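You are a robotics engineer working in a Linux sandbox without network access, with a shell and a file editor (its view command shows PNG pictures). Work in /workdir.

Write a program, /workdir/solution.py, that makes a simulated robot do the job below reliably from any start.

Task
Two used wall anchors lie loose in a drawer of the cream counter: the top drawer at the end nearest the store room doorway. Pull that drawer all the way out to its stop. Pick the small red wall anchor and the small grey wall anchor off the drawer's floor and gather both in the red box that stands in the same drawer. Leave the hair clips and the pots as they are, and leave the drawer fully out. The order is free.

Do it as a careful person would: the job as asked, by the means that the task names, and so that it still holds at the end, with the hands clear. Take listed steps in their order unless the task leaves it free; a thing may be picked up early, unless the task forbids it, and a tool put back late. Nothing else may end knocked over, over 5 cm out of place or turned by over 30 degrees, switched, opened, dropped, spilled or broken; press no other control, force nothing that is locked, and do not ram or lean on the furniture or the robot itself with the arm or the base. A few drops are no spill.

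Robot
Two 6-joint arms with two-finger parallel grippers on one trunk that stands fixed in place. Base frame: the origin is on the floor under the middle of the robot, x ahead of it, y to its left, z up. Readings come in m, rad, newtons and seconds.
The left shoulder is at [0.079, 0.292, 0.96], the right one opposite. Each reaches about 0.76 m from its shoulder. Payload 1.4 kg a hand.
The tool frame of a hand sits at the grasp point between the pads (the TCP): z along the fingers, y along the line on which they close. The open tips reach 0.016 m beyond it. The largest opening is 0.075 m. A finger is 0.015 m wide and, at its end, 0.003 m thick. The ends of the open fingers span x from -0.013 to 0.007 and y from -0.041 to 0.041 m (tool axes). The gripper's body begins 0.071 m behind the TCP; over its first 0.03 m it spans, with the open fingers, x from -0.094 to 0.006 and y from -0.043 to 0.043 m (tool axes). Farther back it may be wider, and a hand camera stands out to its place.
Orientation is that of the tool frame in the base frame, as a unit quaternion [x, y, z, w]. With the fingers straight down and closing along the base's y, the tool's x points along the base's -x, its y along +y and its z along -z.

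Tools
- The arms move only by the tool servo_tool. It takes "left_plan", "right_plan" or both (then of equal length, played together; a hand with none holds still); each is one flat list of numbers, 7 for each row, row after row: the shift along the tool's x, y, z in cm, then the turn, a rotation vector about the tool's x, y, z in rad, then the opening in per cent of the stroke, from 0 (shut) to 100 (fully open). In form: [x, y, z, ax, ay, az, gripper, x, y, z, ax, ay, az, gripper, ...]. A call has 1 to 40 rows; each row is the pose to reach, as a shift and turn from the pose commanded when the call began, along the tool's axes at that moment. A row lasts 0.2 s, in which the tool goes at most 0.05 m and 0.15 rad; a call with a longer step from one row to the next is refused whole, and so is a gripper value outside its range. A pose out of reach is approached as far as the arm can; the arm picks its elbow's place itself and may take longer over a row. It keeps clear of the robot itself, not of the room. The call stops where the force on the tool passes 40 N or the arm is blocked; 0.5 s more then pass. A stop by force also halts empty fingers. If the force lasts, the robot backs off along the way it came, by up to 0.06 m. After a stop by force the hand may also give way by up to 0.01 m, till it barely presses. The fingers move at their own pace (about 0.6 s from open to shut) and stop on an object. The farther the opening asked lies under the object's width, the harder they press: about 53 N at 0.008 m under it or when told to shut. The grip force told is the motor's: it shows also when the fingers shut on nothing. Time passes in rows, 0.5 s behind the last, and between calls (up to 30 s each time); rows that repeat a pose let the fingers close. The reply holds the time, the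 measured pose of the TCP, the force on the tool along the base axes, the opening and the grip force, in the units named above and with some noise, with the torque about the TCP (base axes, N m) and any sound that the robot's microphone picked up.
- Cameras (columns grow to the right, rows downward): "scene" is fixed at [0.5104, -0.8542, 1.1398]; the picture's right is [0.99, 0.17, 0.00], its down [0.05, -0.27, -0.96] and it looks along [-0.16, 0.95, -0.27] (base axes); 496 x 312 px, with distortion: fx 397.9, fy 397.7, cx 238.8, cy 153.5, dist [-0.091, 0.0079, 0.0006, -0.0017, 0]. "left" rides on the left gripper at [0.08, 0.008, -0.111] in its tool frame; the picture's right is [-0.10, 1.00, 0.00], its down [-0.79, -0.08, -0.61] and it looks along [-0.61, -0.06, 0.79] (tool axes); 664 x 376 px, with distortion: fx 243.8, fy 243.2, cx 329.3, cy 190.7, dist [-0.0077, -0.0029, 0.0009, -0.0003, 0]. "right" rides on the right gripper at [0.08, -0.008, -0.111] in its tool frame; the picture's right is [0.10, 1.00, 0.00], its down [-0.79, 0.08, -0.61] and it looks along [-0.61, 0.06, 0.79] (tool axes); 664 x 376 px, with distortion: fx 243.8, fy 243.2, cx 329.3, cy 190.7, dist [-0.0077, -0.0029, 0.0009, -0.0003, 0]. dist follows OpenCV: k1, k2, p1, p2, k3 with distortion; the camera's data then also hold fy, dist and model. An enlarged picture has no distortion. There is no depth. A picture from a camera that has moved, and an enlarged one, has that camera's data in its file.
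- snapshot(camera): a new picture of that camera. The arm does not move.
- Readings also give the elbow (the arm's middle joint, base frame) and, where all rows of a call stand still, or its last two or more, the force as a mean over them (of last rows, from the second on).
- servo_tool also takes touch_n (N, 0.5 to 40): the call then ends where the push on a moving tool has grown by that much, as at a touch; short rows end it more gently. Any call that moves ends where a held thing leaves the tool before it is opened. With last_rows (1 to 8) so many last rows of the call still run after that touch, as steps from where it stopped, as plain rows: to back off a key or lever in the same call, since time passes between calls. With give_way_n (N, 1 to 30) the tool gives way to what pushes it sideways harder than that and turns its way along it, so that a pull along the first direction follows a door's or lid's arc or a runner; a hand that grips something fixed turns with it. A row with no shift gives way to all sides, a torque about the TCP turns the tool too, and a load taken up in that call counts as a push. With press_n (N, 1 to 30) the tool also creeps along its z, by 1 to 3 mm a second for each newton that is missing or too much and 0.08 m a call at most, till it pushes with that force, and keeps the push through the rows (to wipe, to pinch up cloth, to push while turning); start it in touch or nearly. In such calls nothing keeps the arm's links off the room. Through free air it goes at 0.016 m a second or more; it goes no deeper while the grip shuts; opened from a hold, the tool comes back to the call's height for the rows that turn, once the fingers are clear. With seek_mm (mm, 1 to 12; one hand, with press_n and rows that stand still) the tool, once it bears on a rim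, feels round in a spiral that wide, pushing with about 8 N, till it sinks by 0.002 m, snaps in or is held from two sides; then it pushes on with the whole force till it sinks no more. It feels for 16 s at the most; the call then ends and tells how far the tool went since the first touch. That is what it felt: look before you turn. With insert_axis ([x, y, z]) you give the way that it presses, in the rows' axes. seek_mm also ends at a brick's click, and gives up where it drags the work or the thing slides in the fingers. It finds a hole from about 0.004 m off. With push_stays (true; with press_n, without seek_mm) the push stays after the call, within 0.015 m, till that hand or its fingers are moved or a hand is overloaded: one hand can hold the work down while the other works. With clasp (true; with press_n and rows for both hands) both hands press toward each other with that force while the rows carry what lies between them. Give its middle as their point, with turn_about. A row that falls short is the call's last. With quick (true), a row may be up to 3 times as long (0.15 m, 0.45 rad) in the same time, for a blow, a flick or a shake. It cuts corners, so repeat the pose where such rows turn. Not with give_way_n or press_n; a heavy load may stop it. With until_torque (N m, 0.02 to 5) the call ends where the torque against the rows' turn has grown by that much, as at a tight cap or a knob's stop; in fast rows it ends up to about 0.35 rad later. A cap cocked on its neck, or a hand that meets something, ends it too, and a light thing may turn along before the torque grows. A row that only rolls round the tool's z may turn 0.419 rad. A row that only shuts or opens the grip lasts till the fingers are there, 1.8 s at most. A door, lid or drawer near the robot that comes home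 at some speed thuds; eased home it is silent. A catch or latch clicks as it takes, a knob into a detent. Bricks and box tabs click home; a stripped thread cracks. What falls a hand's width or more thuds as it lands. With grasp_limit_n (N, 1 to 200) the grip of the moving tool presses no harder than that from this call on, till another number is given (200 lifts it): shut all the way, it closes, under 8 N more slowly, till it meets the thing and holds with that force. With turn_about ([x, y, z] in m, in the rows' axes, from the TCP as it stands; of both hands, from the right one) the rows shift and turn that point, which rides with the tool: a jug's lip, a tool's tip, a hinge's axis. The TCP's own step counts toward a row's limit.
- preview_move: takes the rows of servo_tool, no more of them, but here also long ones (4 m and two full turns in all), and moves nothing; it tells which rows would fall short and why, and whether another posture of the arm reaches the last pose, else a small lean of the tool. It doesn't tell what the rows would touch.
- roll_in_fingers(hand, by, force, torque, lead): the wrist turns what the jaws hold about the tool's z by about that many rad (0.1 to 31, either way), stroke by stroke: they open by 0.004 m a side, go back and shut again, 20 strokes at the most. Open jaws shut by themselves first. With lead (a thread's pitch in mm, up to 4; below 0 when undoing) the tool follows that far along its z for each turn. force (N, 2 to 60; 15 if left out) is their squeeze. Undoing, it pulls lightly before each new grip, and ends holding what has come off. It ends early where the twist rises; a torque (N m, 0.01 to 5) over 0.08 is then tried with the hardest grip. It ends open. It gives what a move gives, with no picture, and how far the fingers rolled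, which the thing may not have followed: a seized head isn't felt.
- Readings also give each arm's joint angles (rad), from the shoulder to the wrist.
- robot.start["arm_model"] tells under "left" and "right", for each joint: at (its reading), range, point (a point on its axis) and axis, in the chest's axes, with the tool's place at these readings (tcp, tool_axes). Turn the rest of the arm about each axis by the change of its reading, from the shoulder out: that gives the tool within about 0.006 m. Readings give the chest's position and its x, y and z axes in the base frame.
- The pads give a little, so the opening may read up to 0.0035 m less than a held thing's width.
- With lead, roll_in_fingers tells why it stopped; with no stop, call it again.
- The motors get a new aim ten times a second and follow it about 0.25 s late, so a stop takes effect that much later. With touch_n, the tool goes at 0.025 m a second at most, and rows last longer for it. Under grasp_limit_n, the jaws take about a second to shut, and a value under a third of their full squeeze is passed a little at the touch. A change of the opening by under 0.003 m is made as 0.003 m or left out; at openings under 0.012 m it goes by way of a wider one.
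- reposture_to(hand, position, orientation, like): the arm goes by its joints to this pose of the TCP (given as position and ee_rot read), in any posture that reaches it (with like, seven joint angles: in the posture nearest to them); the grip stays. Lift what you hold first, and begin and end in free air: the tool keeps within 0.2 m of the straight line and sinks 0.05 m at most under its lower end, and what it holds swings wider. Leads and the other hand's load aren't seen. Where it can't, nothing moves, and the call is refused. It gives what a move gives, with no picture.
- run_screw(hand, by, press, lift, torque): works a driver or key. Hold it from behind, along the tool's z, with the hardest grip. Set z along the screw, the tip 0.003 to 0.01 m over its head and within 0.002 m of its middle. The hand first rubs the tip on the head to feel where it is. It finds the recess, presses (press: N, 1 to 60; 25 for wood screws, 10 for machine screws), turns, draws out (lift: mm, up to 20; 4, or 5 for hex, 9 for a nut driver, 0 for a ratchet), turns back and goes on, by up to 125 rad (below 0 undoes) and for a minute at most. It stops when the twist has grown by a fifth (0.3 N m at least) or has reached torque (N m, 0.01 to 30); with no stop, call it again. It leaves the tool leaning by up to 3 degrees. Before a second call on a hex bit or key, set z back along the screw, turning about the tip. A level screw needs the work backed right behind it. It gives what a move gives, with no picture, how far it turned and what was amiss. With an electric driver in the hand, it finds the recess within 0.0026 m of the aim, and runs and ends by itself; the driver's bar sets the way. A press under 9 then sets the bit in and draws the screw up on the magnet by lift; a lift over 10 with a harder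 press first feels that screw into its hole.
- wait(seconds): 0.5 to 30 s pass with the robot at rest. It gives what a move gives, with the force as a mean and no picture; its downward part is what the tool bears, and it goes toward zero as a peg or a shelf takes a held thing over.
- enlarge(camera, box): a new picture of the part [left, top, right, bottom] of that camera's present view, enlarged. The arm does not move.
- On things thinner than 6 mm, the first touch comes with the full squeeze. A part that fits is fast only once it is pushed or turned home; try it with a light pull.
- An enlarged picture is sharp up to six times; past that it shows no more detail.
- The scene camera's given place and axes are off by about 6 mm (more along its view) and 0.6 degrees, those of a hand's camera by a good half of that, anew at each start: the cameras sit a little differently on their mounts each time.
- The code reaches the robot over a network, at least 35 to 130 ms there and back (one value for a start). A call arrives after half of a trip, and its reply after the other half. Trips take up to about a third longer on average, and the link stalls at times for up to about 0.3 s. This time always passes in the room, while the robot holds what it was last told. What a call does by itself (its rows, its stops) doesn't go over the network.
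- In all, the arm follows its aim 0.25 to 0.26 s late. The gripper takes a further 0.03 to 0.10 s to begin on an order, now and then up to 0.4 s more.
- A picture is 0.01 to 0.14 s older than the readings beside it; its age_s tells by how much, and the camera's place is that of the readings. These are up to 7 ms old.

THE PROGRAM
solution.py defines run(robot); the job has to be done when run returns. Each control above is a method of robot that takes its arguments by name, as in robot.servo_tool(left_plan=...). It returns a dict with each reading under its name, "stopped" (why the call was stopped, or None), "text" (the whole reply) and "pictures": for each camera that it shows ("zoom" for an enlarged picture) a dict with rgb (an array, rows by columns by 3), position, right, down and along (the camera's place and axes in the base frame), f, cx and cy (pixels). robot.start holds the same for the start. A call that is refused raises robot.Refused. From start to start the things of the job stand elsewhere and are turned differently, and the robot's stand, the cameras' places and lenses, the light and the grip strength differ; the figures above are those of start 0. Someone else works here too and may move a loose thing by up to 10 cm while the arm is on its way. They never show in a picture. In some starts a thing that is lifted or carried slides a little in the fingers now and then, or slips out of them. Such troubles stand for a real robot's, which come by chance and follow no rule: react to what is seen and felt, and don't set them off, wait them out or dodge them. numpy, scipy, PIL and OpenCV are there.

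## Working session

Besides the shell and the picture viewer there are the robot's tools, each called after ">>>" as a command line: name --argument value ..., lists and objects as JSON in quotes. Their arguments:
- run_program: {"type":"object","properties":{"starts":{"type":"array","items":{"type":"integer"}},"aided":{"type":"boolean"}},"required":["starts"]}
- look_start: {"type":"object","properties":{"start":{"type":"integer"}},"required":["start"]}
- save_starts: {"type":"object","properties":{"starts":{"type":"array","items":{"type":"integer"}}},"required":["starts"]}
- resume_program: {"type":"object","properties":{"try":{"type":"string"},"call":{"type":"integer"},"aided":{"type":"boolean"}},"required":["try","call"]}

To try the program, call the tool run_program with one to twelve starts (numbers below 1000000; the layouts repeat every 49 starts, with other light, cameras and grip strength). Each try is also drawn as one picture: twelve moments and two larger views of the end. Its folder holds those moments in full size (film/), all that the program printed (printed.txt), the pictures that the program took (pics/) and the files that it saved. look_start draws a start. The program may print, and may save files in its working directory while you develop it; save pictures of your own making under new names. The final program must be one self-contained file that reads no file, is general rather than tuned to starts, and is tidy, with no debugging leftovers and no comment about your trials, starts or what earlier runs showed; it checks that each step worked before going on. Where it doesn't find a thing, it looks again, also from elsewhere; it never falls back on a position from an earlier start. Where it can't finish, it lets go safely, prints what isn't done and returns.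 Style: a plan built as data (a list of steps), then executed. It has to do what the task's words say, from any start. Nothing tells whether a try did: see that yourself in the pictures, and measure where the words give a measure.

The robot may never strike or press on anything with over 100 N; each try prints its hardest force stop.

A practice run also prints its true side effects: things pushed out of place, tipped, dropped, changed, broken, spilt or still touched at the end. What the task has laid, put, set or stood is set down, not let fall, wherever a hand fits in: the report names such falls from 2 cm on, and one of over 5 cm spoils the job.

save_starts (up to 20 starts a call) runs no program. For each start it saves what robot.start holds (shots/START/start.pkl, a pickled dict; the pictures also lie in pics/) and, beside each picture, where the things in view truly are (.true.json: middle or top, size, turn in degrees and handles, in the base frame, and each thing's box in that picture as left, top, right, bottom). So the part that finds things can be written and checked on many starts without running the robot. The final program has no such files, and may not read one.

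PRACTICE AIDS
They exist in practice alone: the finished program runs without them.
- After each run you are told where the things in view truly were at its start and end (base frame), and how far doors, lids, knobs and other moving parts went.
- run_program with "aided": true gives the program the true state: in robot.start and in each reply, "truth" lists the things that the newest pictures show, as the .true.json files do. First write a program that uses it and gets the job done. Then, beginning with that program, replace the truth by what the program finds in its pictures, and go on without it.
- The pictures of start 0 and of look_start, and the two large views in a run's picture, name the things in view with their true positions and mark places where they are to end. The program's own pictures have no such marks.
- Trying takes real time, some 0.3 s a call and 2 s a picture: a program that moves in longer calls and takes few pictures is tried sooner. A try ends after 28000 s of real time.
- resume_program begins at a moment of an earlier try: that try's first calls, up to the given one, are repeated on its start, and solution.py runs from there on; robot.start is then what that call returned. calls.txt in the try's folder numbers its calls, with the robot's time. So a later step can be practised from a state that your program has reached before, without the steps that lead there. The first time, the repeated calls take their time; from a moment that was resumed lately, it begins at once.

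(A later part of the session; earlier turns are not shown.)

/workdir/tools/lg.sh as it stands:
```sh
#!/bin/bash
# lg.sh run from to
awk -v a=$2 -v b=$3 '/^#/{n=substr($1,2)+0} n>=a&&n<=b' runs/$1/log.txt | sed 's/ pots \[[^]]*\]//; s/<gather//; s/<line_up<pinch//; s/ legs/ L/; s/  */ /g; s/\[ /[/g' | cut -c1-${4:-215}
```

```bash
cd /workdir && tools/lg.sh 010_start7 0 200 230
```

```text
#2 LOOK l True 165/167 chi1 step [-42.3 5.7 5.2] [-0.6 -2.1 -1.3] out 0.0 TRUE out 0.0 6.5s
#3 LOOK r True 175/176 chi1 step [-1.4 -5.9 -0.5] [-2.6 -0.6 -0.9] out 0.0 TRUE out 0.0 1.4s
#4 t13 r travel<park<pull_handle L1 at [-400.1 -549.1 1029.3] lag [1.2 -2.5 -0.7] 0.7d F [1.6 -0.8 0.2] w 75.1 
#5 t17 l travel<pull_handle L1 at [-69.9 -0.6 848.1] lag [0.8 -0.6 6.4] 0.9d F [1.2 -0.9 3.1] w 38.1 
#6 LOOK l True 150/183 chi1 step [1.6 -3. -0.4] [0. -0.6 0.4] out -0.0 TRUE out 0.0 1.9s
#7 t21 l settle<pull_handle L1 at [-24.1 0.5 794.5] lag [-2.9 0.5 2.3] 0.3d F [-7. 4.9 3.1] w 38.1 
#8 t22 l settle<pull_handle L1 at [-20.6 -0.6 793.5] lag [-2.3 -0.1 3.6] 0.3d F [-4.4 3.5 2.1] w 38.1 
#9 t24 l settle<pull_handle L1 at [-0.7 -1.1 776.5] lag [-0.7 -1.1 5.5] 0.6d F [-4.2 3.2 1. ] w 38.1 
#10 t25 l settle<pull_handle L1 at [-1. 0.9 769.8] lag [-1.6 -0.3 4.3] 0.3d F [-4.2 2.1 2. ] w 38.1 
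#11 t26 l grip<pull_handle L1 at [2. 0.2 772.1] lag [1.3 -0.9 6.6] 1.0d F [-4.7 2.3 2.6] w 10.2 
#12 t31 l pull_handle L1 at [-284.3 -4.3 772.3] lag [15.7 -4.3 1.3] 3.7d F [5.8 -3. -4.2] w 10.2 
#13 t32 l pull_handle L1 at [1.2 -3.8 772.2] lag [1.2 0.5 -0. ] 0.4d F [1. 0.5 2.2] w 10.2 
#14 t34 l grip<pull_handle L1 at [1.3 -3.7 772.2] lag [1.3 0.6 -0. ] 0.4d F [1. 0.1 -0.3] w 38.1 
#15 t35 l back_off<pull_handle L1 at [-13.6 -3.4 805.5] lag [1.3 0.1 -3.3] 0.4d F [1.8 -1.1 -1. ] w 38.1 
#16 LOOK l True 95/136 chi9 step [0.6 -4.7 -0.7] [0.7 0.6 0.4] out 280.2 TRUE out 282.2 2.3s
#17 t43 l travel<draw_to_stop L2 at [86.3 0.2 902.1] lag [0.5 0.2 2.1] 0.7d F [-5.3 3.5 -0.9] w 0.0 
#18 LOOK l True 302/371 chi1 step [-1.9 0.1 -0.2] [-0.1 -0.3 -0.1] out 280.8 box(122 -129 y106) grey(269 -199 y4 n1) TRUE out 282.2 w(234 -60 700 y141) s(123 -128 719 y105) w(267 -197 700 y5) 3.1s
#19 t47 l settle<draw_to_stop L1 at [86.7 -1.4 902.7] lag [0.9 -1.4 2.7] 0.7d F [1.6 -1.1 1.8] w 0.0 
#20 t49 l settle<draw_to_stop L1 at [87. -1.8 826.6] lag [1.2 -1.8 5.6] 0.7d F [0.1 -0.3 1.7] w 0.0 
#21 t52 l draw_to_stop L1 at [-18. 3.1 816.8] lag [13.5 3.1 -4.2] 2.1d F [6. -1.8 -1.7] w 0.0 
#22 t53 l draw_to_stop L1 at [-33.5 2.7 816.6] lag [13. 2.7 -4.4] 2.2d F [5.7 -0.8 -1.1] w 0.0 
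#23 t54 l draw_to_stop L1 at [-48.2 2.4 816.8] lag [13.2 2.4 -4.2] 2.2d F [5.3 -0.9 -1. ] w 0.0 
#24 t56 l draw_to_stop L1 at [-50.3 2.5 817.4] lag [26.1 2.5 -3.6] 4.6d F [9.4 0.6 -1.7] w 0.0 
#25 t58 l back_off<draw_to_stop L2 at [87.3 3.4 891.7] lag [-1.6 0.9 -5.7] 0.6d F [-1. -0.2 -2.1] w 0.0 
#26 LOOK l True 312/326 chi4 step [-2.6 -0.3 -1.1] [0.1 0.1 0.1] out 389.0 box(121 -129 y106) red(233 -60 y141 n1) grey(268 -199 y4 n2) TRUE out 390.0 w(234 -60 700 y141) s(123 -128 719 y105) w(267 -197 700 y5) 3.3s
#27 t64 l travel<survey L1 at [166.7 0.2 913.4] lag [-3.3 0.2 -6.6] 1.2d F [-1.5 0.5 -1.7] w 0.0 
#28 LOOK l True 218/231 chi2 step [-0.2 1. 0.1] [0.1 0.1 0.1] out 388.8 box(121 -129 y106) red(234 -60 y141 n2) grey(270 -199 y6 n3) TRUE out 390.0 w(234 -60 700 y141) s(123 -128 719 y105) w(267 -197 700 y5) 2.5s
 GRASP left yaw,lean,roll [180. 10. 4.] off 0.0 open 0.028 cost 0.31 z 714.1 1.7s
#29 t71 l travel<close_in L1 at [230.5 -60. 847.2] lag [-1.6 -0.5 3.1] 0.7d F [-3.7 2.4 -1.1] w 27.9 
#30 LOOK l True 123/149 chi1 step [1.3 -0.4 -0.3] [0. -0. 0.1] out 388.6 box(118 -129 y106) red(231 -59 y141 n3) grey(270 -199 y6 n3) TRUE out 390.0 w(234 -60 700 y141) s(123 -128 719 y105) w(267 -197 700 y5) 3.1s
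#31 t76 l travel<close_in L1 at [230.8 -60.4 778.6] lag [1.9 -1.9 6.5] 1.0d F [-0.3 -1.5 0.7] w 27.9 
#32 LOOK l True 64/98 chi5 step [-1.8 -0.1 -1.3] [0.3 0.3 0.2] out 388.6 box(118 -129 y106) red(230 -60 y141 n4) grey(270 -199 y6 n3) TRUE out 390.0 w(234 -60 700 y141) s(123 -128 719 y105) w(267 -197 700 y5) 2.2s
#33 t80 l settle<close_in L1 at [229.1 -60.4 777.8] lag [2.1 -1.2 5.7] 0.7d F [-2. 1.9 0.5] w 27.9 
#34 t82 l settle<close_in L1 at [229.2 -60.5 736. ] lag [2.2 -1.3 6.9] 0.5d F [-1. -0.1 1.8] w 27.9 
#35 t83 l settle<close_in L1 at [227.8 -60.3 729.4] lag [3.1 -2.3 7.2] 0.6d F [1. -2.5 2.5] w 27.9 
#36 LOOK l True 31/46 chi1 step [-0.3 -1. 0.3] [0.1 -0.1 -0.1] out 388.6 box(118 -129 y106) red(229 -61 y140 n5) grey(270 -199 y6 n3) TRUE out 390.0 w(234 -60 700 y141) s(123 -128 719 y105) 2.4s
#37 t87 l touch_down<pinch L1 at [226. -59.8 714.2] lag [2.8 -2. 12.3] 0.6d F [0. -0.6 5. ] w 27.9 
#38 t88 l pinch L1 at [225.5 -62.4 713.3] lag [2.3 -4.6 12.1] 0.9d F [-1.6 0.6 3.4] w 7.5 
 RELEASE [-11. 0.] [-90. 20. 0.] z 720.4 2.1s
#39 t93 l settle<carry_to_box L1 at [222.6 -58.7 771.7] lag [-3.7 1.4 -10.4] 1.2d F [1.8 -0.7 -2. ] w 7.5 
#40 t96 l travel<carry_to_box L1 at [122. -133. 777.6] lag [0.5 2.6 -4.8] 1.2d F [4.1 -3.8 -0.7] w 7.5 
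#41 LOOK l True 138/155 chi7 step [2.3 -0.8 3.4] [-0.3 0.4 0.3] out 388.4 box(121 -129 y105) grey(267 -200 y4 n4) TRUE out 389.7 w(128 -137 764 y92) s(123 -128 719 y105) w(267 -197 700 y5) 2.4s
#42 t99 l settle<lay L1 at [123.3 -133.1 770.8] lag [-0.2 2.3 -3.6] 1.0d F [2.4 -3.3 -0.8] w 7.5 
#43 t102 l settle<lay L1 at [125.4 -136.8 739. ] lag [1.9 -1.4 6.6] 0.7d F [-0.3 1.5 2.1] w 7.5 
#44 t103 l settle<lay L1 at [124.4 -136.1 732.7] lag [2.8 -2.1 6.8] 0.7d F [1. 0.6 0.8] w 7.5 
#45 t104 l touch_down<lay L1 at [123.4 -135.8 719.6] lag [2.7 -2.6 7. ] 0.7d F [0.3 -0.8 1.4] w 7.5 
#46 t106 l grip<lay L1 at [122.9 -135.1 718.3] lag [2.2 -1.9 5.7] 0.7d F [0.4 0. 1.8] w 18.4 
#47 t107 l back_off<lay L1 at [121.6 -131.7 781.8] lag [-1.3 3.5 -8.5] 0.9d F [-0.1 -1.1 -2.3] w 18.4 
#48 LOOK l True 126/160 chi4 step [-0.4 -0.5 1.5] [-0.2 0.2 -0.1] out 388.4 box(120 -129 y106) grey(267 -200 y5 n5) TRUE out 389.7 w(127 -138 703 y94) s(123 -128 719 y105) w(267 -197 700 y5) 2.2s
 GRASP left yaw,lean,roll [90. 45. -4.] off 0.0 open 0.056 cost 4.12 z 713.8 33.1s
#49 t139 l travel<close_in L1 at [269. -186.6 849.6] lag [1.5 0.1 5.9] 0.8d F [5.2 -5.3 1.8] w 56.4 
#50 LOOK l True 129/146 chi9 step [1.3 3.8 -1.6] [0.5 0.7 0.6] out 388.5 box(120 -129 y106) grey(267 -200 y5 n5) TRUE out 389.7 s(123 -128 719 y105) 2.2s
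#51 t144 l travel<close_in L2 at [269.8 -185.8 778.3] lag [2.2 0.8 6.6] 0.6d F [-4.2 4.5 1. ] w 56.4 
#52 LOOK l True 123/156 chi11 step [-4.5 -0.1 -1. ] [0.3 -0.2 -0.2] out 388.8 box(120 -129 y106) grey(262 -198 y7 n6) TRUE out 389.7 s(123 -128 719 y105) w(267 -197 700 y5) 2.3s
#53 t148 l settle<close_in L1 at [263.8 -182.9 770.7] lag [1.2 2.1 -1.1] 0.2d F [5.6 -3.3 0.3] w 56.4 
#54 t150 l settle<close_in L1 at [264.5 -184.7 734.9] lag [1.9 0.2 6.1] 0.3d F [-3.3 2.5 0.8] w 56.4 
#55 t152 l settle<close_in L1 at [264.7 -186.3 731.6] lag [4.1 -1.2 9. ] 0.7d F [0.4 1. 1.9] w 56.4 
#56 t152 l settle<close_in L1 at [261.2 -183.4 724.3] lag [2.7 0.3 4.5] 0.4d F [2.3 -0.4 0. ] w 56.4 
#57 t154 l settle<close_in L1 at [260.8 -183.5 724.6] lag [1. 1.7 0.3] 0.2d F [-3.2 1.4 1.3] w 56.4 
#58 LOOK l True 64/78 chi2 step [-0.1 -0.1 -1.3] [-0. -0.2 -0.1] out 388.8 grey(262 -198 y7 n6) TRUE out 389.7 s(123 -128 719 y105) w(267 -197 700 y5) 1.7s
#59 t162 l travel<survey<search L1 at [171.7 118. 918. ] lag [1.7 -2. -2. ] 0.6d F [3.2 -2.6 0.2] w 0.0 
#60 LOOK l True 201/229 chi8 step [0.1 0.3 -0.4] [-0.5 -0.9 -0.5] out 389.0 box(122 -130 y105) grey(268 -200 y3 n7) TRUE out 389.7 w(127 -138 703 y94) s(123 -128 719 y105) w(267 -197 700 y5) 2.9s
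 GRASP right yaw,lean,roll [-90. -5. 4.] off 0.0 open 0.056 cost 4.49 z 714.4 28.3s
#61 t195 l travel<park<close_in L1 at [-13.4 452.7 1025.8] lag [-0.5 -0.9 -4.2] 0.7d F [3.4 1.8 2.2] w 0.0 
#62 t201 r travel<close_in L2 at [266.7 -197.2 847.1] lag [-2.3 1.5 2.7] 0.4d F [-6.5 -2.2 0.7] w 56.1 
#63 LOOK r True 182/222 chi10 step [7.9 -3.5 2.5] [-0.1 -0.7 -0.2] out 389.3 box(121 -130 y100) grey(268 -200 y3 n7) TRUE out 389.7 w(127 -138 703 y94) s(123 -128 719 y105) w(267 -197 700 y5) 2.8s
#64 t207 r travel<close_in L2 at [268.5 -196.1 775.9] lag [-0.8 2.5 3.4] 0.8d F [-7.4 -3.4 0.7] w 56.1 
#65 LOOK r True 151/171 chi0 step [0.1 0.2 0.5] [0. 0.1 0.1] out 389.3 box(121 -130 y100) grey(268 -200 y3 n7) TRUE out 389.7 w(127 -138 703 y94) s(123 -128 719 y105) w(267 -197 700 y5) 2.5s
#66 t211 r settle<close_in L1 at [269. -196.8 775.9] lag [-0.3 1.9 3.5] 0.5d F [-2.3 -0.2 0.9] w 56.1 
#67 t213 r settle<close_in L1 at [270.8 -195.6 735.8] lag [1.5 3. 6.4] 0.8d F [-1.1 -0.9 1.4] w 56.1 
#68 t214 r settle<close_in L1 at [268.7 -198.7 729. ] lag [0.9 3. 6. ] 0.6d F [-0.6 0.9 1.2] w 56.1 
#69 LOOK r True 91/106 chi2 step [-0.3 -0.3 0.1] [-0. 0.3 0.3] out 389.3 box(121 -130 y100) grey(268 -200 y3 n7) TRUE out 389.7 w(127 -138 703 y94) s(123 -128 719 y105) w(267 -197 700 y5) 2.1s
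#70 t218 r touch_down<pinch L1 at [267.6 -200.2 713.5] lag [-0.8 1.5 10.1] 0.3d F [-6.2 -2.7 3.9] w 55.8 
#71 t220 r pinch L1 at [269.5 -199.9 713.3] lag [1. 1.8 10.5] 0.3d F [1.4 1.9 2.4] w 37.1 
TROUBLE put the grey anchor in the box - there is no room to reach into the box
#72 t248 r touch_down<lay<recover L1 at [270. -200.1 713.2] lag [1.6 0.3 10.3] 0.4d F [-1.4 0.5 3.1] w 37.1 
#73 t250 r grip<lay<recover L1 at [269.6 -200. 713.2] lag [1.2 0.4 10.4] 0.4d F [-2.8 -0.9 4.2] w 47.9 
#74 t251 r back_off<lay<recover L1 at [265.4 -202.1 776.9] lag [-4.2 -2.1 -8.4] 1.2d F [-0.4 0.3 -1.9] w 47.9 
#75 t258 r travel<survey<search L1 at [169.8 -60.3 915.7] lag [-0.2 -0.3 -4.3] 0.7d F [7.6 5.7 2. ] w 0.0 
#76 LOOK r True 242/270 chi11 step [-6.3 0.4 3.2] [0.6 0.3 -0.6] out 389.7 box(121 -130 y100) grey(278 -198 y2 n1) TRUE out 389.2 w(126 -138 703 y94) s(123 -128 719 y105) w(277 -198 700 y3) 2.9s
#77 t267 r travel<survey L1 at [238.4 -180.7 915.9] lag [-1.6 -0.7 -4.1] 0.7d F [0.7 0.9 -0.6] w 0.0 
#78 LOOK r True 202/232 chi11 step [0.6 -3.1 -4.3] [-0.5 0.5 0.3] out 389.7 box(121 -130 y100) grey(276 -199 y3 n2) TRUE out 389.2 w(126 -138 703 y94) s(123 -128 719 y105) w(277 -198 700 y3) 2.5s
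 GRASP right yaw,lean,roll [-90. -5. 2.] off 0.0 open 0.056 cost 4.47 z 713.4 28.5s
#79 t303 r travel<close_in L1 at [275.5 -200.3 847.2] lag [-0.9 -2.1 3.8] 0.8d F [-6. -2.5 0.3] w 55.8 
#80 LOOK r True 181/224 chi4 step [2. -1. -2.9] [-0.2 -0.7 0.5] out 389.7 box(120 -130 y100) grey(276 -199 y3 n2) TRUE out 389.2 w(126 -138 703 y94) s(123 -128 719 y105) w(277 -198 700 y3) 2.4s
#81 t308 r travel<close_in L2 at [275.6 -196.9 775.4] lag [-0.8 1.3 4. ] 0.6d F [-5.9 -2.7 0.3] w 55.8 
#82 LOOK r True 156/173 chi3 step [0.4 1.2 1.8] [0.1 0.4 -0.1] out 389.6 box(108 -147 y126) grey(276 -199 y3 n2) TRUE out 389.2 w(126 -138 703 y94) s(123 -128 719 y105) w(277 -198 700 y3) 2.4s
#83 t312 r settle<close_in L1 at [276.4 -197.5 774.6] lag [0. 0.7 3.2] 0.6d F [-2.1 -0.4 2. ] w 55.8 
#84 t314 r settle<close_in L1 at [278.3 -197.1 735.8] lag [1.9 1.1 7.5] 0.9d F [-0.6 0.1 1.5] w 55.8 
#85 t316 r settle<close_in L1 at [278. -197.3 728.7] lag [3.5 2. 7.8] 1.0d F [3.9 3. -0.3] w 55.8 
#86 LOOK r True 93/110 chi1 step [0. -0.6 -0.1] [0. 0.2 0.3] out 389.7 box(108 -147 y126) grey(276 -199 y3 n2) TRUE out 389.2 w(126 -138 703 y94) s(123 -128 719 y105) w(277 -198 700 y3) 1.8s
#87 t319 r touch_down<pinch L1 at [276.2 -198.8 712.1] lag [3.2 1.4 11.6] 1.0d F [-2.3 0.2 3.4] w 55.4 
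#88 t321 r pinch L1 at [278.2 -197.9 711.7] lag [5.3 2.3 11.5] 1.3d F [-5.2 -1.9 4.4] w 36.7 
TROUBLE put the grey anchor in the box - there is no room to reach into the box
#89 t352 r touch_down<lay<recover L1 at [278.7 -198.2 711.8] lag [7.6 2.4 11. ] 1.4d F [3.8 2.7 4.2] w 36.7 
#90 t353 r grip<lay<recover L1 at [277. -198.9 711.9] lag [5.9 1.6 11.1] 1.4d F [2.7 1.6 3.1] w 47.6 
#91 t355 r back_off<lay<recover L1 at [272.7 -200.9 776.3] lag [-4.2 -2. -7.6] 1.0d F [1.6 1.5 -1.5] w 47.9 
#92 t361 r travel<survey<search L1 at [240.2 -122.6 912. ] lag [0.2 -2.6 -8. ] 1.1d F [2.6 0.7 -1.5] w 0.0 
#93 LOOK r True 175/229 chi3 step [-2.7 -0.3 0.1] [0.1 0.3 -0.2] out 389.7 box(108 -147 y126) TRUE out 388.7 w(126 -138 703 y94) s(123 -128 719 y105) w(280 -198 700 y3) 2.8s
#94 t370 r travel<park<survey<search L2 at [-25.9 -550. 1029.8] lag [1.5 -1.6 -0.2] 0.5d F [2.4 -2.1 2.3] w 0.0 
#95 t375 l travel<survey<search L1 at [237.2 1.6 922.2] lag [-2.8 1.6 2.2] 0.7d F [-7.7 5.2 -1.7] w 0.0 
#96 LOOK l True 165/195 chi1 step [0.9 -0.4 0.9] [0.1 -0. -0.2] out 389.7 box(108 -147 y126) grey(280 -200 y1 n1) TRUE out 388.7 w(126 -138 703 y94) s(123 -128 719 y105) w(280 -198 700 y3) 2.8s
#97 t381 l travel<survey L1 at [241.2 -118.3 923.7] lag [1.2 1.7 3.7] 0.8d F [0.2 0.5 1.2] w 0.0 
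#98 LOOK l True 186/223 chi3 step [1. 0. 0.9] [0.3 0.1 0.1] out 389.7 box(108 -147 y126) grey(279 -199 y1 n2) TRUE out 388.7 w(126 -138 703 y94) s(123 -128 719 y105) w(280 -198 700 y3) 2.7s
 GRASP left yaw,lean,roll [90. 45. -2.] off 0.0 open 0.056 cost 4.58 z 713.0 26.7s
#99 t412 l travel<close_in L1 at [279.1 -188.3 850.6] lag [-0.4 -1.3 7.6] 0.7d F [-5.2 3.2 0.1] w 55.8 
#100 LOOK l True 131/147 chi9 step [-0.2 1.6 0.7] [0.6 0.5 0.4] out 389.8 box(108 -147 y126) grey(279 -199 y1 n2) TRUE out 388.7 s(123 -128 719 y105) w(280 -198 700 y3) 2.1s
#101 t418 l travel<close_in L2 at [282.5 -186.9 779.2] lag [3. 0.1 8.1] 0.6d F [-1.9 2.4 0.6] w 55.8 
#102 LOOK l True 128/151 chi4 step [-2.7 -1.3 -0.2] [0.2 -0.1 -0.1] out 389.8 box(108 -147 y126) grey(276 -199 y4 n3) TRUE out 388.7 s(123 -128 719 y105) w(280 -198 700 y3) 2.4s
#103 t421 l settle<close_in L1 at [277.9 -184.8 769.7] lag [1.4 1.4 -1.3] 0.2d F [3.9 -2.8 0.3] w 55.8 
#104 t424 l settle<close_in L1 at [278.7 -186.4 736.1] lag [2.3 -0.3 8.1] 0.4d F [-3.5 3.5 1.8] w 55.8 
#105 t425 l settle<close_in L1 at [278.7 -187.6 729.4] lag [4.5 -1.7 9.5] 0.9d F [-0.3 1.7 1.8] w 55.8 
#106 LOOK l True 56/77 chi1 step [0.4 -0.1 -1. ] [0. -0. -0.1] out 389.8 grey(276 -199 y4 n3) TRUE out 388.7 s(123 -128 719 y105) w(280 -198 700 y3) 1.9s
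#107 t434 l travel<survey<search L1 at [171.6 117.5 917.5] lag [1.6 -2.5 -2.5] 0.8d F [0.3 -1. -0.8] w 0.0 
#108 LOOK l True 208/230 chi5 step [-0.7 1.3 -0.5] [-0.6 -0.8 -0.4] out 389.8 box(122 -130 y105) grey(280 -201 y1 n4) TRUE out 388.7 w(126 -138 703 y94) s(123 -128 719 y105) w(280 -198 700 y3) 3.0s
 GRASP right yaw,lean,roll [-90. -5. 2.] off 0.0 open 0.056 cost 5.18 z 713.4 30.8s
#109 t467 l travel<park<close_in L1 at [-9. 452. 1026.8] lag [-0.3 1.1 -3.2] 1.0d F [2.5 0.6 0.1] w 0.0 
#110 t473 r travel<close_in L2 at [278.5 -197.7 846.7] lag [-2.1 2.1 3.4] 0.4d F [-6.6 -3.1 -0.7] w 56.4 
#111 LOOK r True 196/229 chi4 step [0.9 2.8 -0.3] [-0.2 -0.5 -0.2] out 389.8 box(113 -133 y104) grey(280 -201 y1 n4) TRUE out 388.7 w(126 -138 703 y94) s(123 -128 719 y105) w(280 -198 700 y3) 2.7s
#112 t478 r travel<close_in L2 at [282.2 -197.4 779.9] lag [1.6 2.4 8.5] 1.0d F [-4.7 -1.9 2.5] w 56.4 
#113 LOOK r True 153/170 chi1 step [0.7 -0.2 1. ] [0.1 0.2 0.2] out 389.8 box(105 -139 y118) grey(280 -201 y1 n4) TRUE out 388.7 w(126 -138 703 y94) s(123 -128 719 y105) w(280 -198 700 y3) 2.6s
#114 t482 r settle<close_in L1 at [280.2 -198.6 776. ] lag [-0.4 1.1 4.6] 0.1d F [-6.4 -2.9 0.8] w 56.4 
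#115 t484 r settle<close_in L1 at [283.5 -197.3 736. ] lag [2.9 2.4 7.7] 0.7d F [-0.8 0.9 1.8] w 56.4 
#116 t486 r settle<close_in L1 at [280.3 -199. 727.1] lag [2.5 3.2 6.4] 0.7d F [0. 0.7 1.4] w 56.4 
#117 LOOK r True 85/107 chi1 step [0. -0.4 -0. ] [0. 0.1 0.2] out 389.8 box(105 -139 y118) grey(280 -201 y1 n4) TRUE out 388.7 w(126 -138 703 y94) s(123 -128 719 y105) w(280 -198 700 y3) 2.3s
#118 t490 r touch_down<pinch L1 at [278.9 -200. 712.4] lag [0.8 3. 10.4] 0.5d F [-3.4 -1.1 4.3] w 56.4 
#119 t491 r pinch L1 at [281.3 -199.3 712.4] lag [3.2 3.7 10.8] 1.0d F [2.9 1.7 1.1] w 36.7 
TROUBLE put the grey anchor in the box - there is no room to reach into the box
#120 t522 r touch_down<lay<recover L1 at [281.3 -200.1 711.8] lag [3.8 3.3 10.3] 0.9d F [-0.2 0.6 3.7] w 36.7 
#121 t523 r grip<lay<recover L1 at [279.4 -200.2 712.2] lag [1.9 3.2 10.6] 0.5d F [-3.5 -1. 3.6] w 47.6 
#122 t525 r back_off<lay<recover L1 at [275.6 -201.7 775. ] lag [-3.8 -1.5 -9.2] 1.3d F [0. -0.1 -1.7] w 47.9 
#123 t532 r travel<survey<search L1 at [171.3 -59.8 916.3] lag [1.3 0.2 -3.7] 0.5d F [4.9 2.9 0.4] w 0.0 
#124 LOOK r True 239/272 chi6 step [-4.5 -1. 1.7] [0.3 0.2 -0.5] out 389.8 box(105 -139 y118) grey(284 -201 y180 n1) TRUE out 387.6 w(126 -138 703 y94) s(123 -128 719 y105) w(283 -200 700 y1) 3.0s
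#125 t539 r travel<survey L1 at [169.3 -120.2 920.2] lag [-0.7 -0.2 0.2] 0.5d F [-6.8 -4.9 -1.7] w 0.0 
#126 LOOK r True 200/234 chi2 step [0.7 0.8 0.2] [-0. -0.3 0. ] out 389.8 box(122 -130 y105) grey(283 -200 y1 n2) TRUE out 387.6 w(126 -138 703 y94) s(123 -128 719 y105) w(283 -200 700 y1) 3.2s
 GRASP right yaw,lean,roll [-90. -5. 2.] off 0.0 open 0.056 cost 4.95 z 713.4 31.9s
#127 t571 r travel<close_in L1 at [282.2 -199. 847.5] lag [-1.4 -0.3 4.1] 0.6d F [-3.4 -1.4 -0.3] w 55.8 
#128 LOOK r True 196/228 chi4 step [1. 3.2 -1.4] [-0.2 -0.7 0. ] out 389.8 box(110 -135 y106) grey(283 -200 y1 n2) TRUE out 387.6 w(126 -138 703 y94) s(123 -128 719 y105) w(283 -200 700 y1) 2.8s
#129 t576 r travel<close_in L2 at [285.5 -196. 778.3] lag [1.8 2.7 6.9] 1.1d F [-1.5 -0.2 1.7] w 55.8 
#130 LOOK r True 149/170 chi1 step [0.7 0.2 1.5] [0.1 0.3 0. ] out 389.8 box(104 -137 y112) grey(283 -200 y1 n2) TRUE out 387.6 w(126 -138 703 y94) s(123 -128 719 y105) w(283 -200 700 y1) 2.6s
#131 t580 r settle<close_in L1 at [283.4 -196.4 775.3] lag [-0.2 2.4 3.9] 0.4d F [-5.7 -2.6 0.9] w 55.8 
#132 t582 r settle<close_in L1 at [284.8 -196.3 734.9] lag [1.1 2.4 6.6] 0.6d F [0.2 0.9 0.5] w 55.8 
#133 t584 r settle<close_in L1 at [284.2 -198. 728.4] lag [1.7 3.1 6.6] 0.6d F [1.3 -0.3 1.1] w 55.8 
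#134 LOOK r True 94/109 chi0 step [0.1 -0.6 0.3] [0.1 0.1 0.1] out 389.8 box(104 -137 y112) grey(283 -200 y1 n2) TRUE out 387.6 w(126 -138 703 y94) s(123 -128 719 y105) w(283 -200 700 y1) 2.3s
#135 t588 r touch_down<pinch L1 at [282.1 -199.7 712.6] lag [0.1 2.2 10.8] 0.3d F [-5.8 -1.9 3.2] w 55.4 
#136 t590 r pinch L1 at [284. -199.1 712.2] lag [2. 2.8 10.8] 0.6d F [-2.3 -0.6 3.5] w 36.7 
TROUBLE put the grey anchor in the box - there is no room to reach into the box
#137 t621 r touch_down<lay<recover L1 at [284.4 -199.6 712.2] lag [2.7 1.9 10.6] 0.6d F [-1.1 -0.2 3.4] w 36.7 
#138 t622 r grip<lay<recover L1 at [283.1 -199.7 712.3] lag [1.5 1.8 10.7] 0.4d F [-2.9 -1.9 4.1] w 47.6 
#139 t624 r back_off<lay<recover L1 at [278.2 -202. 775.5] lag [-4.9 -2.3 -8.7] 1.4d F [-0.2 0.5 -2.3] w 47.9 
#140 t632 r travel<survey<look_over L1 at [168.6 -1.7 912.6] lag [-1.4 -1.7 -7.4] 0.9d F [0.7 -0.4 -1.5] w 0.0 
#141 LOOK r True 240/253 chi5 step [-2.9 -0.4 4.5] [0. 0. -0.6] out 389.8 box(104 -137 y112) grey(291 -202 y0 n1) TRUE out 387.2 w(126 -138 703 y94) s(122 -128 719 y105) w(286 -201 700 y1) 3.1s
#142 t639 r travel<survey L1 at [240. -180.4 915. ] lag [0. -0.4 -5. ] 1.1d F [3.2 0.8 -0.2] w 0.0 
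#143 LOOK r True 192/233 chi8 step [0.3 -1.2 -5.2] [-0.3 0.5 0.3] out 389.7 box(104 -137 y112) grey(286 -202 y0 n2) TRUE out 387.2 w(126 -138 703 y94) s(122 -128 719 y105) w(286 -201 700 y1) 2.7s
 GRASP left yaw,lean,roll [90. 45. 0.] off 0.0 open 0.056 cost 5.82 z 712.3 33.5s
#144 t673 r travel<park<close_in L2 at [-26. -550.6 1031.4] lag [0.5 -2.2 1.4] 0.8d F [1.7 -2.5 2.2] w 0.0 
#145 t680 l travel<close_in L2 at [285.9 -188.9 849.6] lag [0.2 1.3 7.3] 0.3d F [-1.1 2.2 1. ] w 56.1 
#146 LOOK l True 131/155 chi9 step [1.9 -1.8 -3.9] [0.8 1. 0.1] out 389.7 box(104 -137 y112) grey(286 -202 y0 n2) TRUE out 387.2 w(126 -138 703 y94) s(122 -128 719 y105) w(286 -201 700 y1) 2.3s
#147 t685 l travel<close_in L2 at [287.9 -191.4 777.8] lag [2.2 -1.2 7.5] 0.9d F [-4.6 3.9 1.3] w 56.1 
#148 LOOK l True 129/151 chi9 step [-4. -1. 2.7] [0.1 -0.3 -0.2] out 389.7 box(104 -137 y112) grey(284 -201 y1 n3) TRUE out 387.2 w(126 -138 703 y94) s(122 -128 719 y105) w(286 -201 700 y1) 2.1s
#149 t688 l settle<close_in L1 at [284.7 -190.5 772.1] lag [0.5 -1.7 1.8] 0.5d F [-0.1 -0.7 0.9] w 56.1 
#150 t690 l settle<close_in L1 at [282.9 -189.1 731.8] lag [-1.3 -0.3 4.6] 0.5d F [-5.5 4.7 2.7] w 56.1 
#151 t692 l settle<close_in L1 at [283.9 -189.6 726.8] lag [-1.5 -1.1 4.1] 0.5d F [-6.9 4.8 2. ] w 56.1 
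#152 LOOK l True 59/75 chi3 step [-0.9 0.1 1. ] [-0. -0.3 -0.2] out 389.7 grey(284 -201 y1 n3) TRUE out 387.2 w(126 -138 703 y94) s(122 -128 719 y105) w(286 -201 700 y1) 1.8s
#153 t700 l travel<survey<search L1 at [170.8 58.1 915.7] lag [0.8 -1.9 -4.3] 0.5d F [3.9 -3.4 -0.1] w 0.0 
#154 LOOK l True 202/240 chi4 step [-1.6 0.8 0. ] [-0.6 -0.6 -0.5] out 389.7 box(122 -130 y105) grey(288 -203 y2 n4) TRUE out 387.2 w(126 -138 703 y94) s(122 -128 719 y105) w(286 -201 700 y1) 3.2s
 GRASP left yaw,lean,roll [90. 45. -2.] off 0.0 open 0.056 cost 5.81 z 713.0 30.0s
#155 t733 l travel<close_in L1 at [290.6 -188. 821.4] lag [2.7 2.1 7.2] 0.8d F [-4.4 3.7 1.3] w 55.8 
#156 LOOK l True 161/176 chi17 step [-4.9 -0.5 -1.4] [1.1 0.1 -0.1] out 389.8 box(122 -130 y105) grey(288 -203 y2 n4) TRUE out 387.2 w(126 -138 703 y94) s(122 -128 719 y105) w(286 -201 700 y1) 2.2s
#157 t738 l travel<close_in L2 at [291.1 -189.4 778.3] lag [3.2 0.7 7.3] 0.9d F [-2.9 2.4 1.1] w 55.8 
#158 LOOK l True 123/139 chi8 step [3.3 -1. -1.8] [-0.2 0.5 0.3] out 389.8 box(122 -130 y105) grey(284 -201 y4 n5) TRUE out 387.2 w(126 -138 703 y94) s(122 -128 719 y105) w(286 -201 700 y1) 2.1s
#159 t741 l settle<close_in L1 at [280.1 -183.5 756.3] lag [-4.3 5. -14.7] 1.3d F [5.1 -3.4 -1.8] w 55.8 
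#160 t742 l settle<close_in L1 at [291.1 -193.5 789.9] lag [2.4 0.1 4.2] 0.8d F [-3.3 3.4 1.1] w 55.8 
#161 t744 l settle<close_in L1 at [277. -183.5 750.9] lag [-5. 5.1 -15.9] 1.7d F [1.6 -2.1 -2.2] w 55.8 
#162 t745 l settle<close_in L1 at [292. -195.1 792.2] lag [2.6 -1.4 6.2] 1.2d F [3.5 -2. 0.6] w 55.8 
TROUBLE put the grey anchor in the box - something holds up the left hand
 GRASP left yaw,lean,roll [90. 45. -4.] off 0.0 open 0.056 cost 4.51 z 713.8 28.6s
#163 t776 l travel<close_in L2 at [286.6 -187.7 778.7] lag [2.2 0.3 6.9] 0.6d F [-3.2 2. 2. ] w 55.8 
#164 LOOK l True 116/142 chi1 step [0.4 -0.5 -0.1] [-0.1 0.1 -0. ] out 389.8 box(122 -130 y105) grey(284 -201 y2 n6) TRUE out 387.2 w(126 -138 703 y94) s(122 -128 719 y105) w(286 -201 700 y1) 2.0s
#165 t779 l settle<close_in L1 at [286.8 -187.6 778.3] lag [2.3 0.2 6.5] 0.6d F [-2.8 2.8 1.8] w 55.8 
#166 t782 l settle<close_in L1 at [285.8 -187.2 734. ] lag [1.4 0.5 5.2] 0.3d F [-2.2 2.2 1.7] w 55.8 
#167 t783 l settle<close_in L1 at [284.6 -187.5 728.7] lag [1.5 0.8 5.2] 0.2d F [-3.8 5.3 2.3] w 55.8 
#168 LOOK l True 53/75 chi2 step [0.6 -0.2 -1.3] [0. 0. -0.2] out 389.8 box(122 -130 y105) grey(284 -201 y2 n6) TRUE out 387.2 w(126 -138 703 y94) s(122 -128 719 y105) w(286 -201 700 y1) 1.8s
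#169 t786 l touch_down<pinch L1 at [286. -189.5 713.7] lag [3.1 -1. 10.1] 0.7d F [0.4 1. 1.6] w 55.8 
#170 t788 l pinch L1 at [287.2 -190.7 712.4] lag [4.3 -2.2 9.3] 1.0d F [-4. 3.8 2.9] w 0.0 
#171 t789 l grip<pinch L1 at [285.7 -192.3 713.1] lag [2.8 -3.7 10. ] 1.2d F [2.4 -0.5 0.9] w 56.4 
TROUBLE put the grey anchor in the box - the fingers missed the anchor
#172 t796 l travel<survey<search L2 at [241. 178.9 915.7] lag [1. -1.1 -4.3] 0.4d F [5. -0.6 0.2] w 0.0 
#173 LOOK l True 172/194 chi7 step [0.8 1. -0. ] [-1.1 -0.6 -0.3] out 389.8 box(121 -131 y104) grey(271 -210 y1 n1) TRUE out 386.6 w(127 -138 703 y94) s(123 -128 719 y105) w(271 -207 700 y2) 2.4s
#174 t802 l travel<survey L1 at [237.7 -119.1 922. ] lag [-2.3 0.9 2. ] 0.6d F [-0.7 0.8 -0.2] w 0.0 
#175 LOOK l True 192/227 chi4 step [-1.2 -1.4 2.1] [0.5 -0.3 -0.3] out 389.8 box(121 -131 y104) grey(272 -207 y179 n2) TRUE out 386.6 w(127 -138 703 y94) s(123 -128 719 y105) w(271 -207 700 y2) 2.0s
TROUBLE put the grey anchor in the box - there is no room to take the anchor
TROUBLE put the grey anchor in the box - there is no room to take the anchor
#176 t836 l travel<park<withdraw L1 at [-5.3 453.2 1028.6] lag [3.6 2.2 -1.4] 0.2d F [2.7 1.9 3. ] w 0.0 
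Not done: put the grey anchor in the box (there is no room to take the anchor)
```

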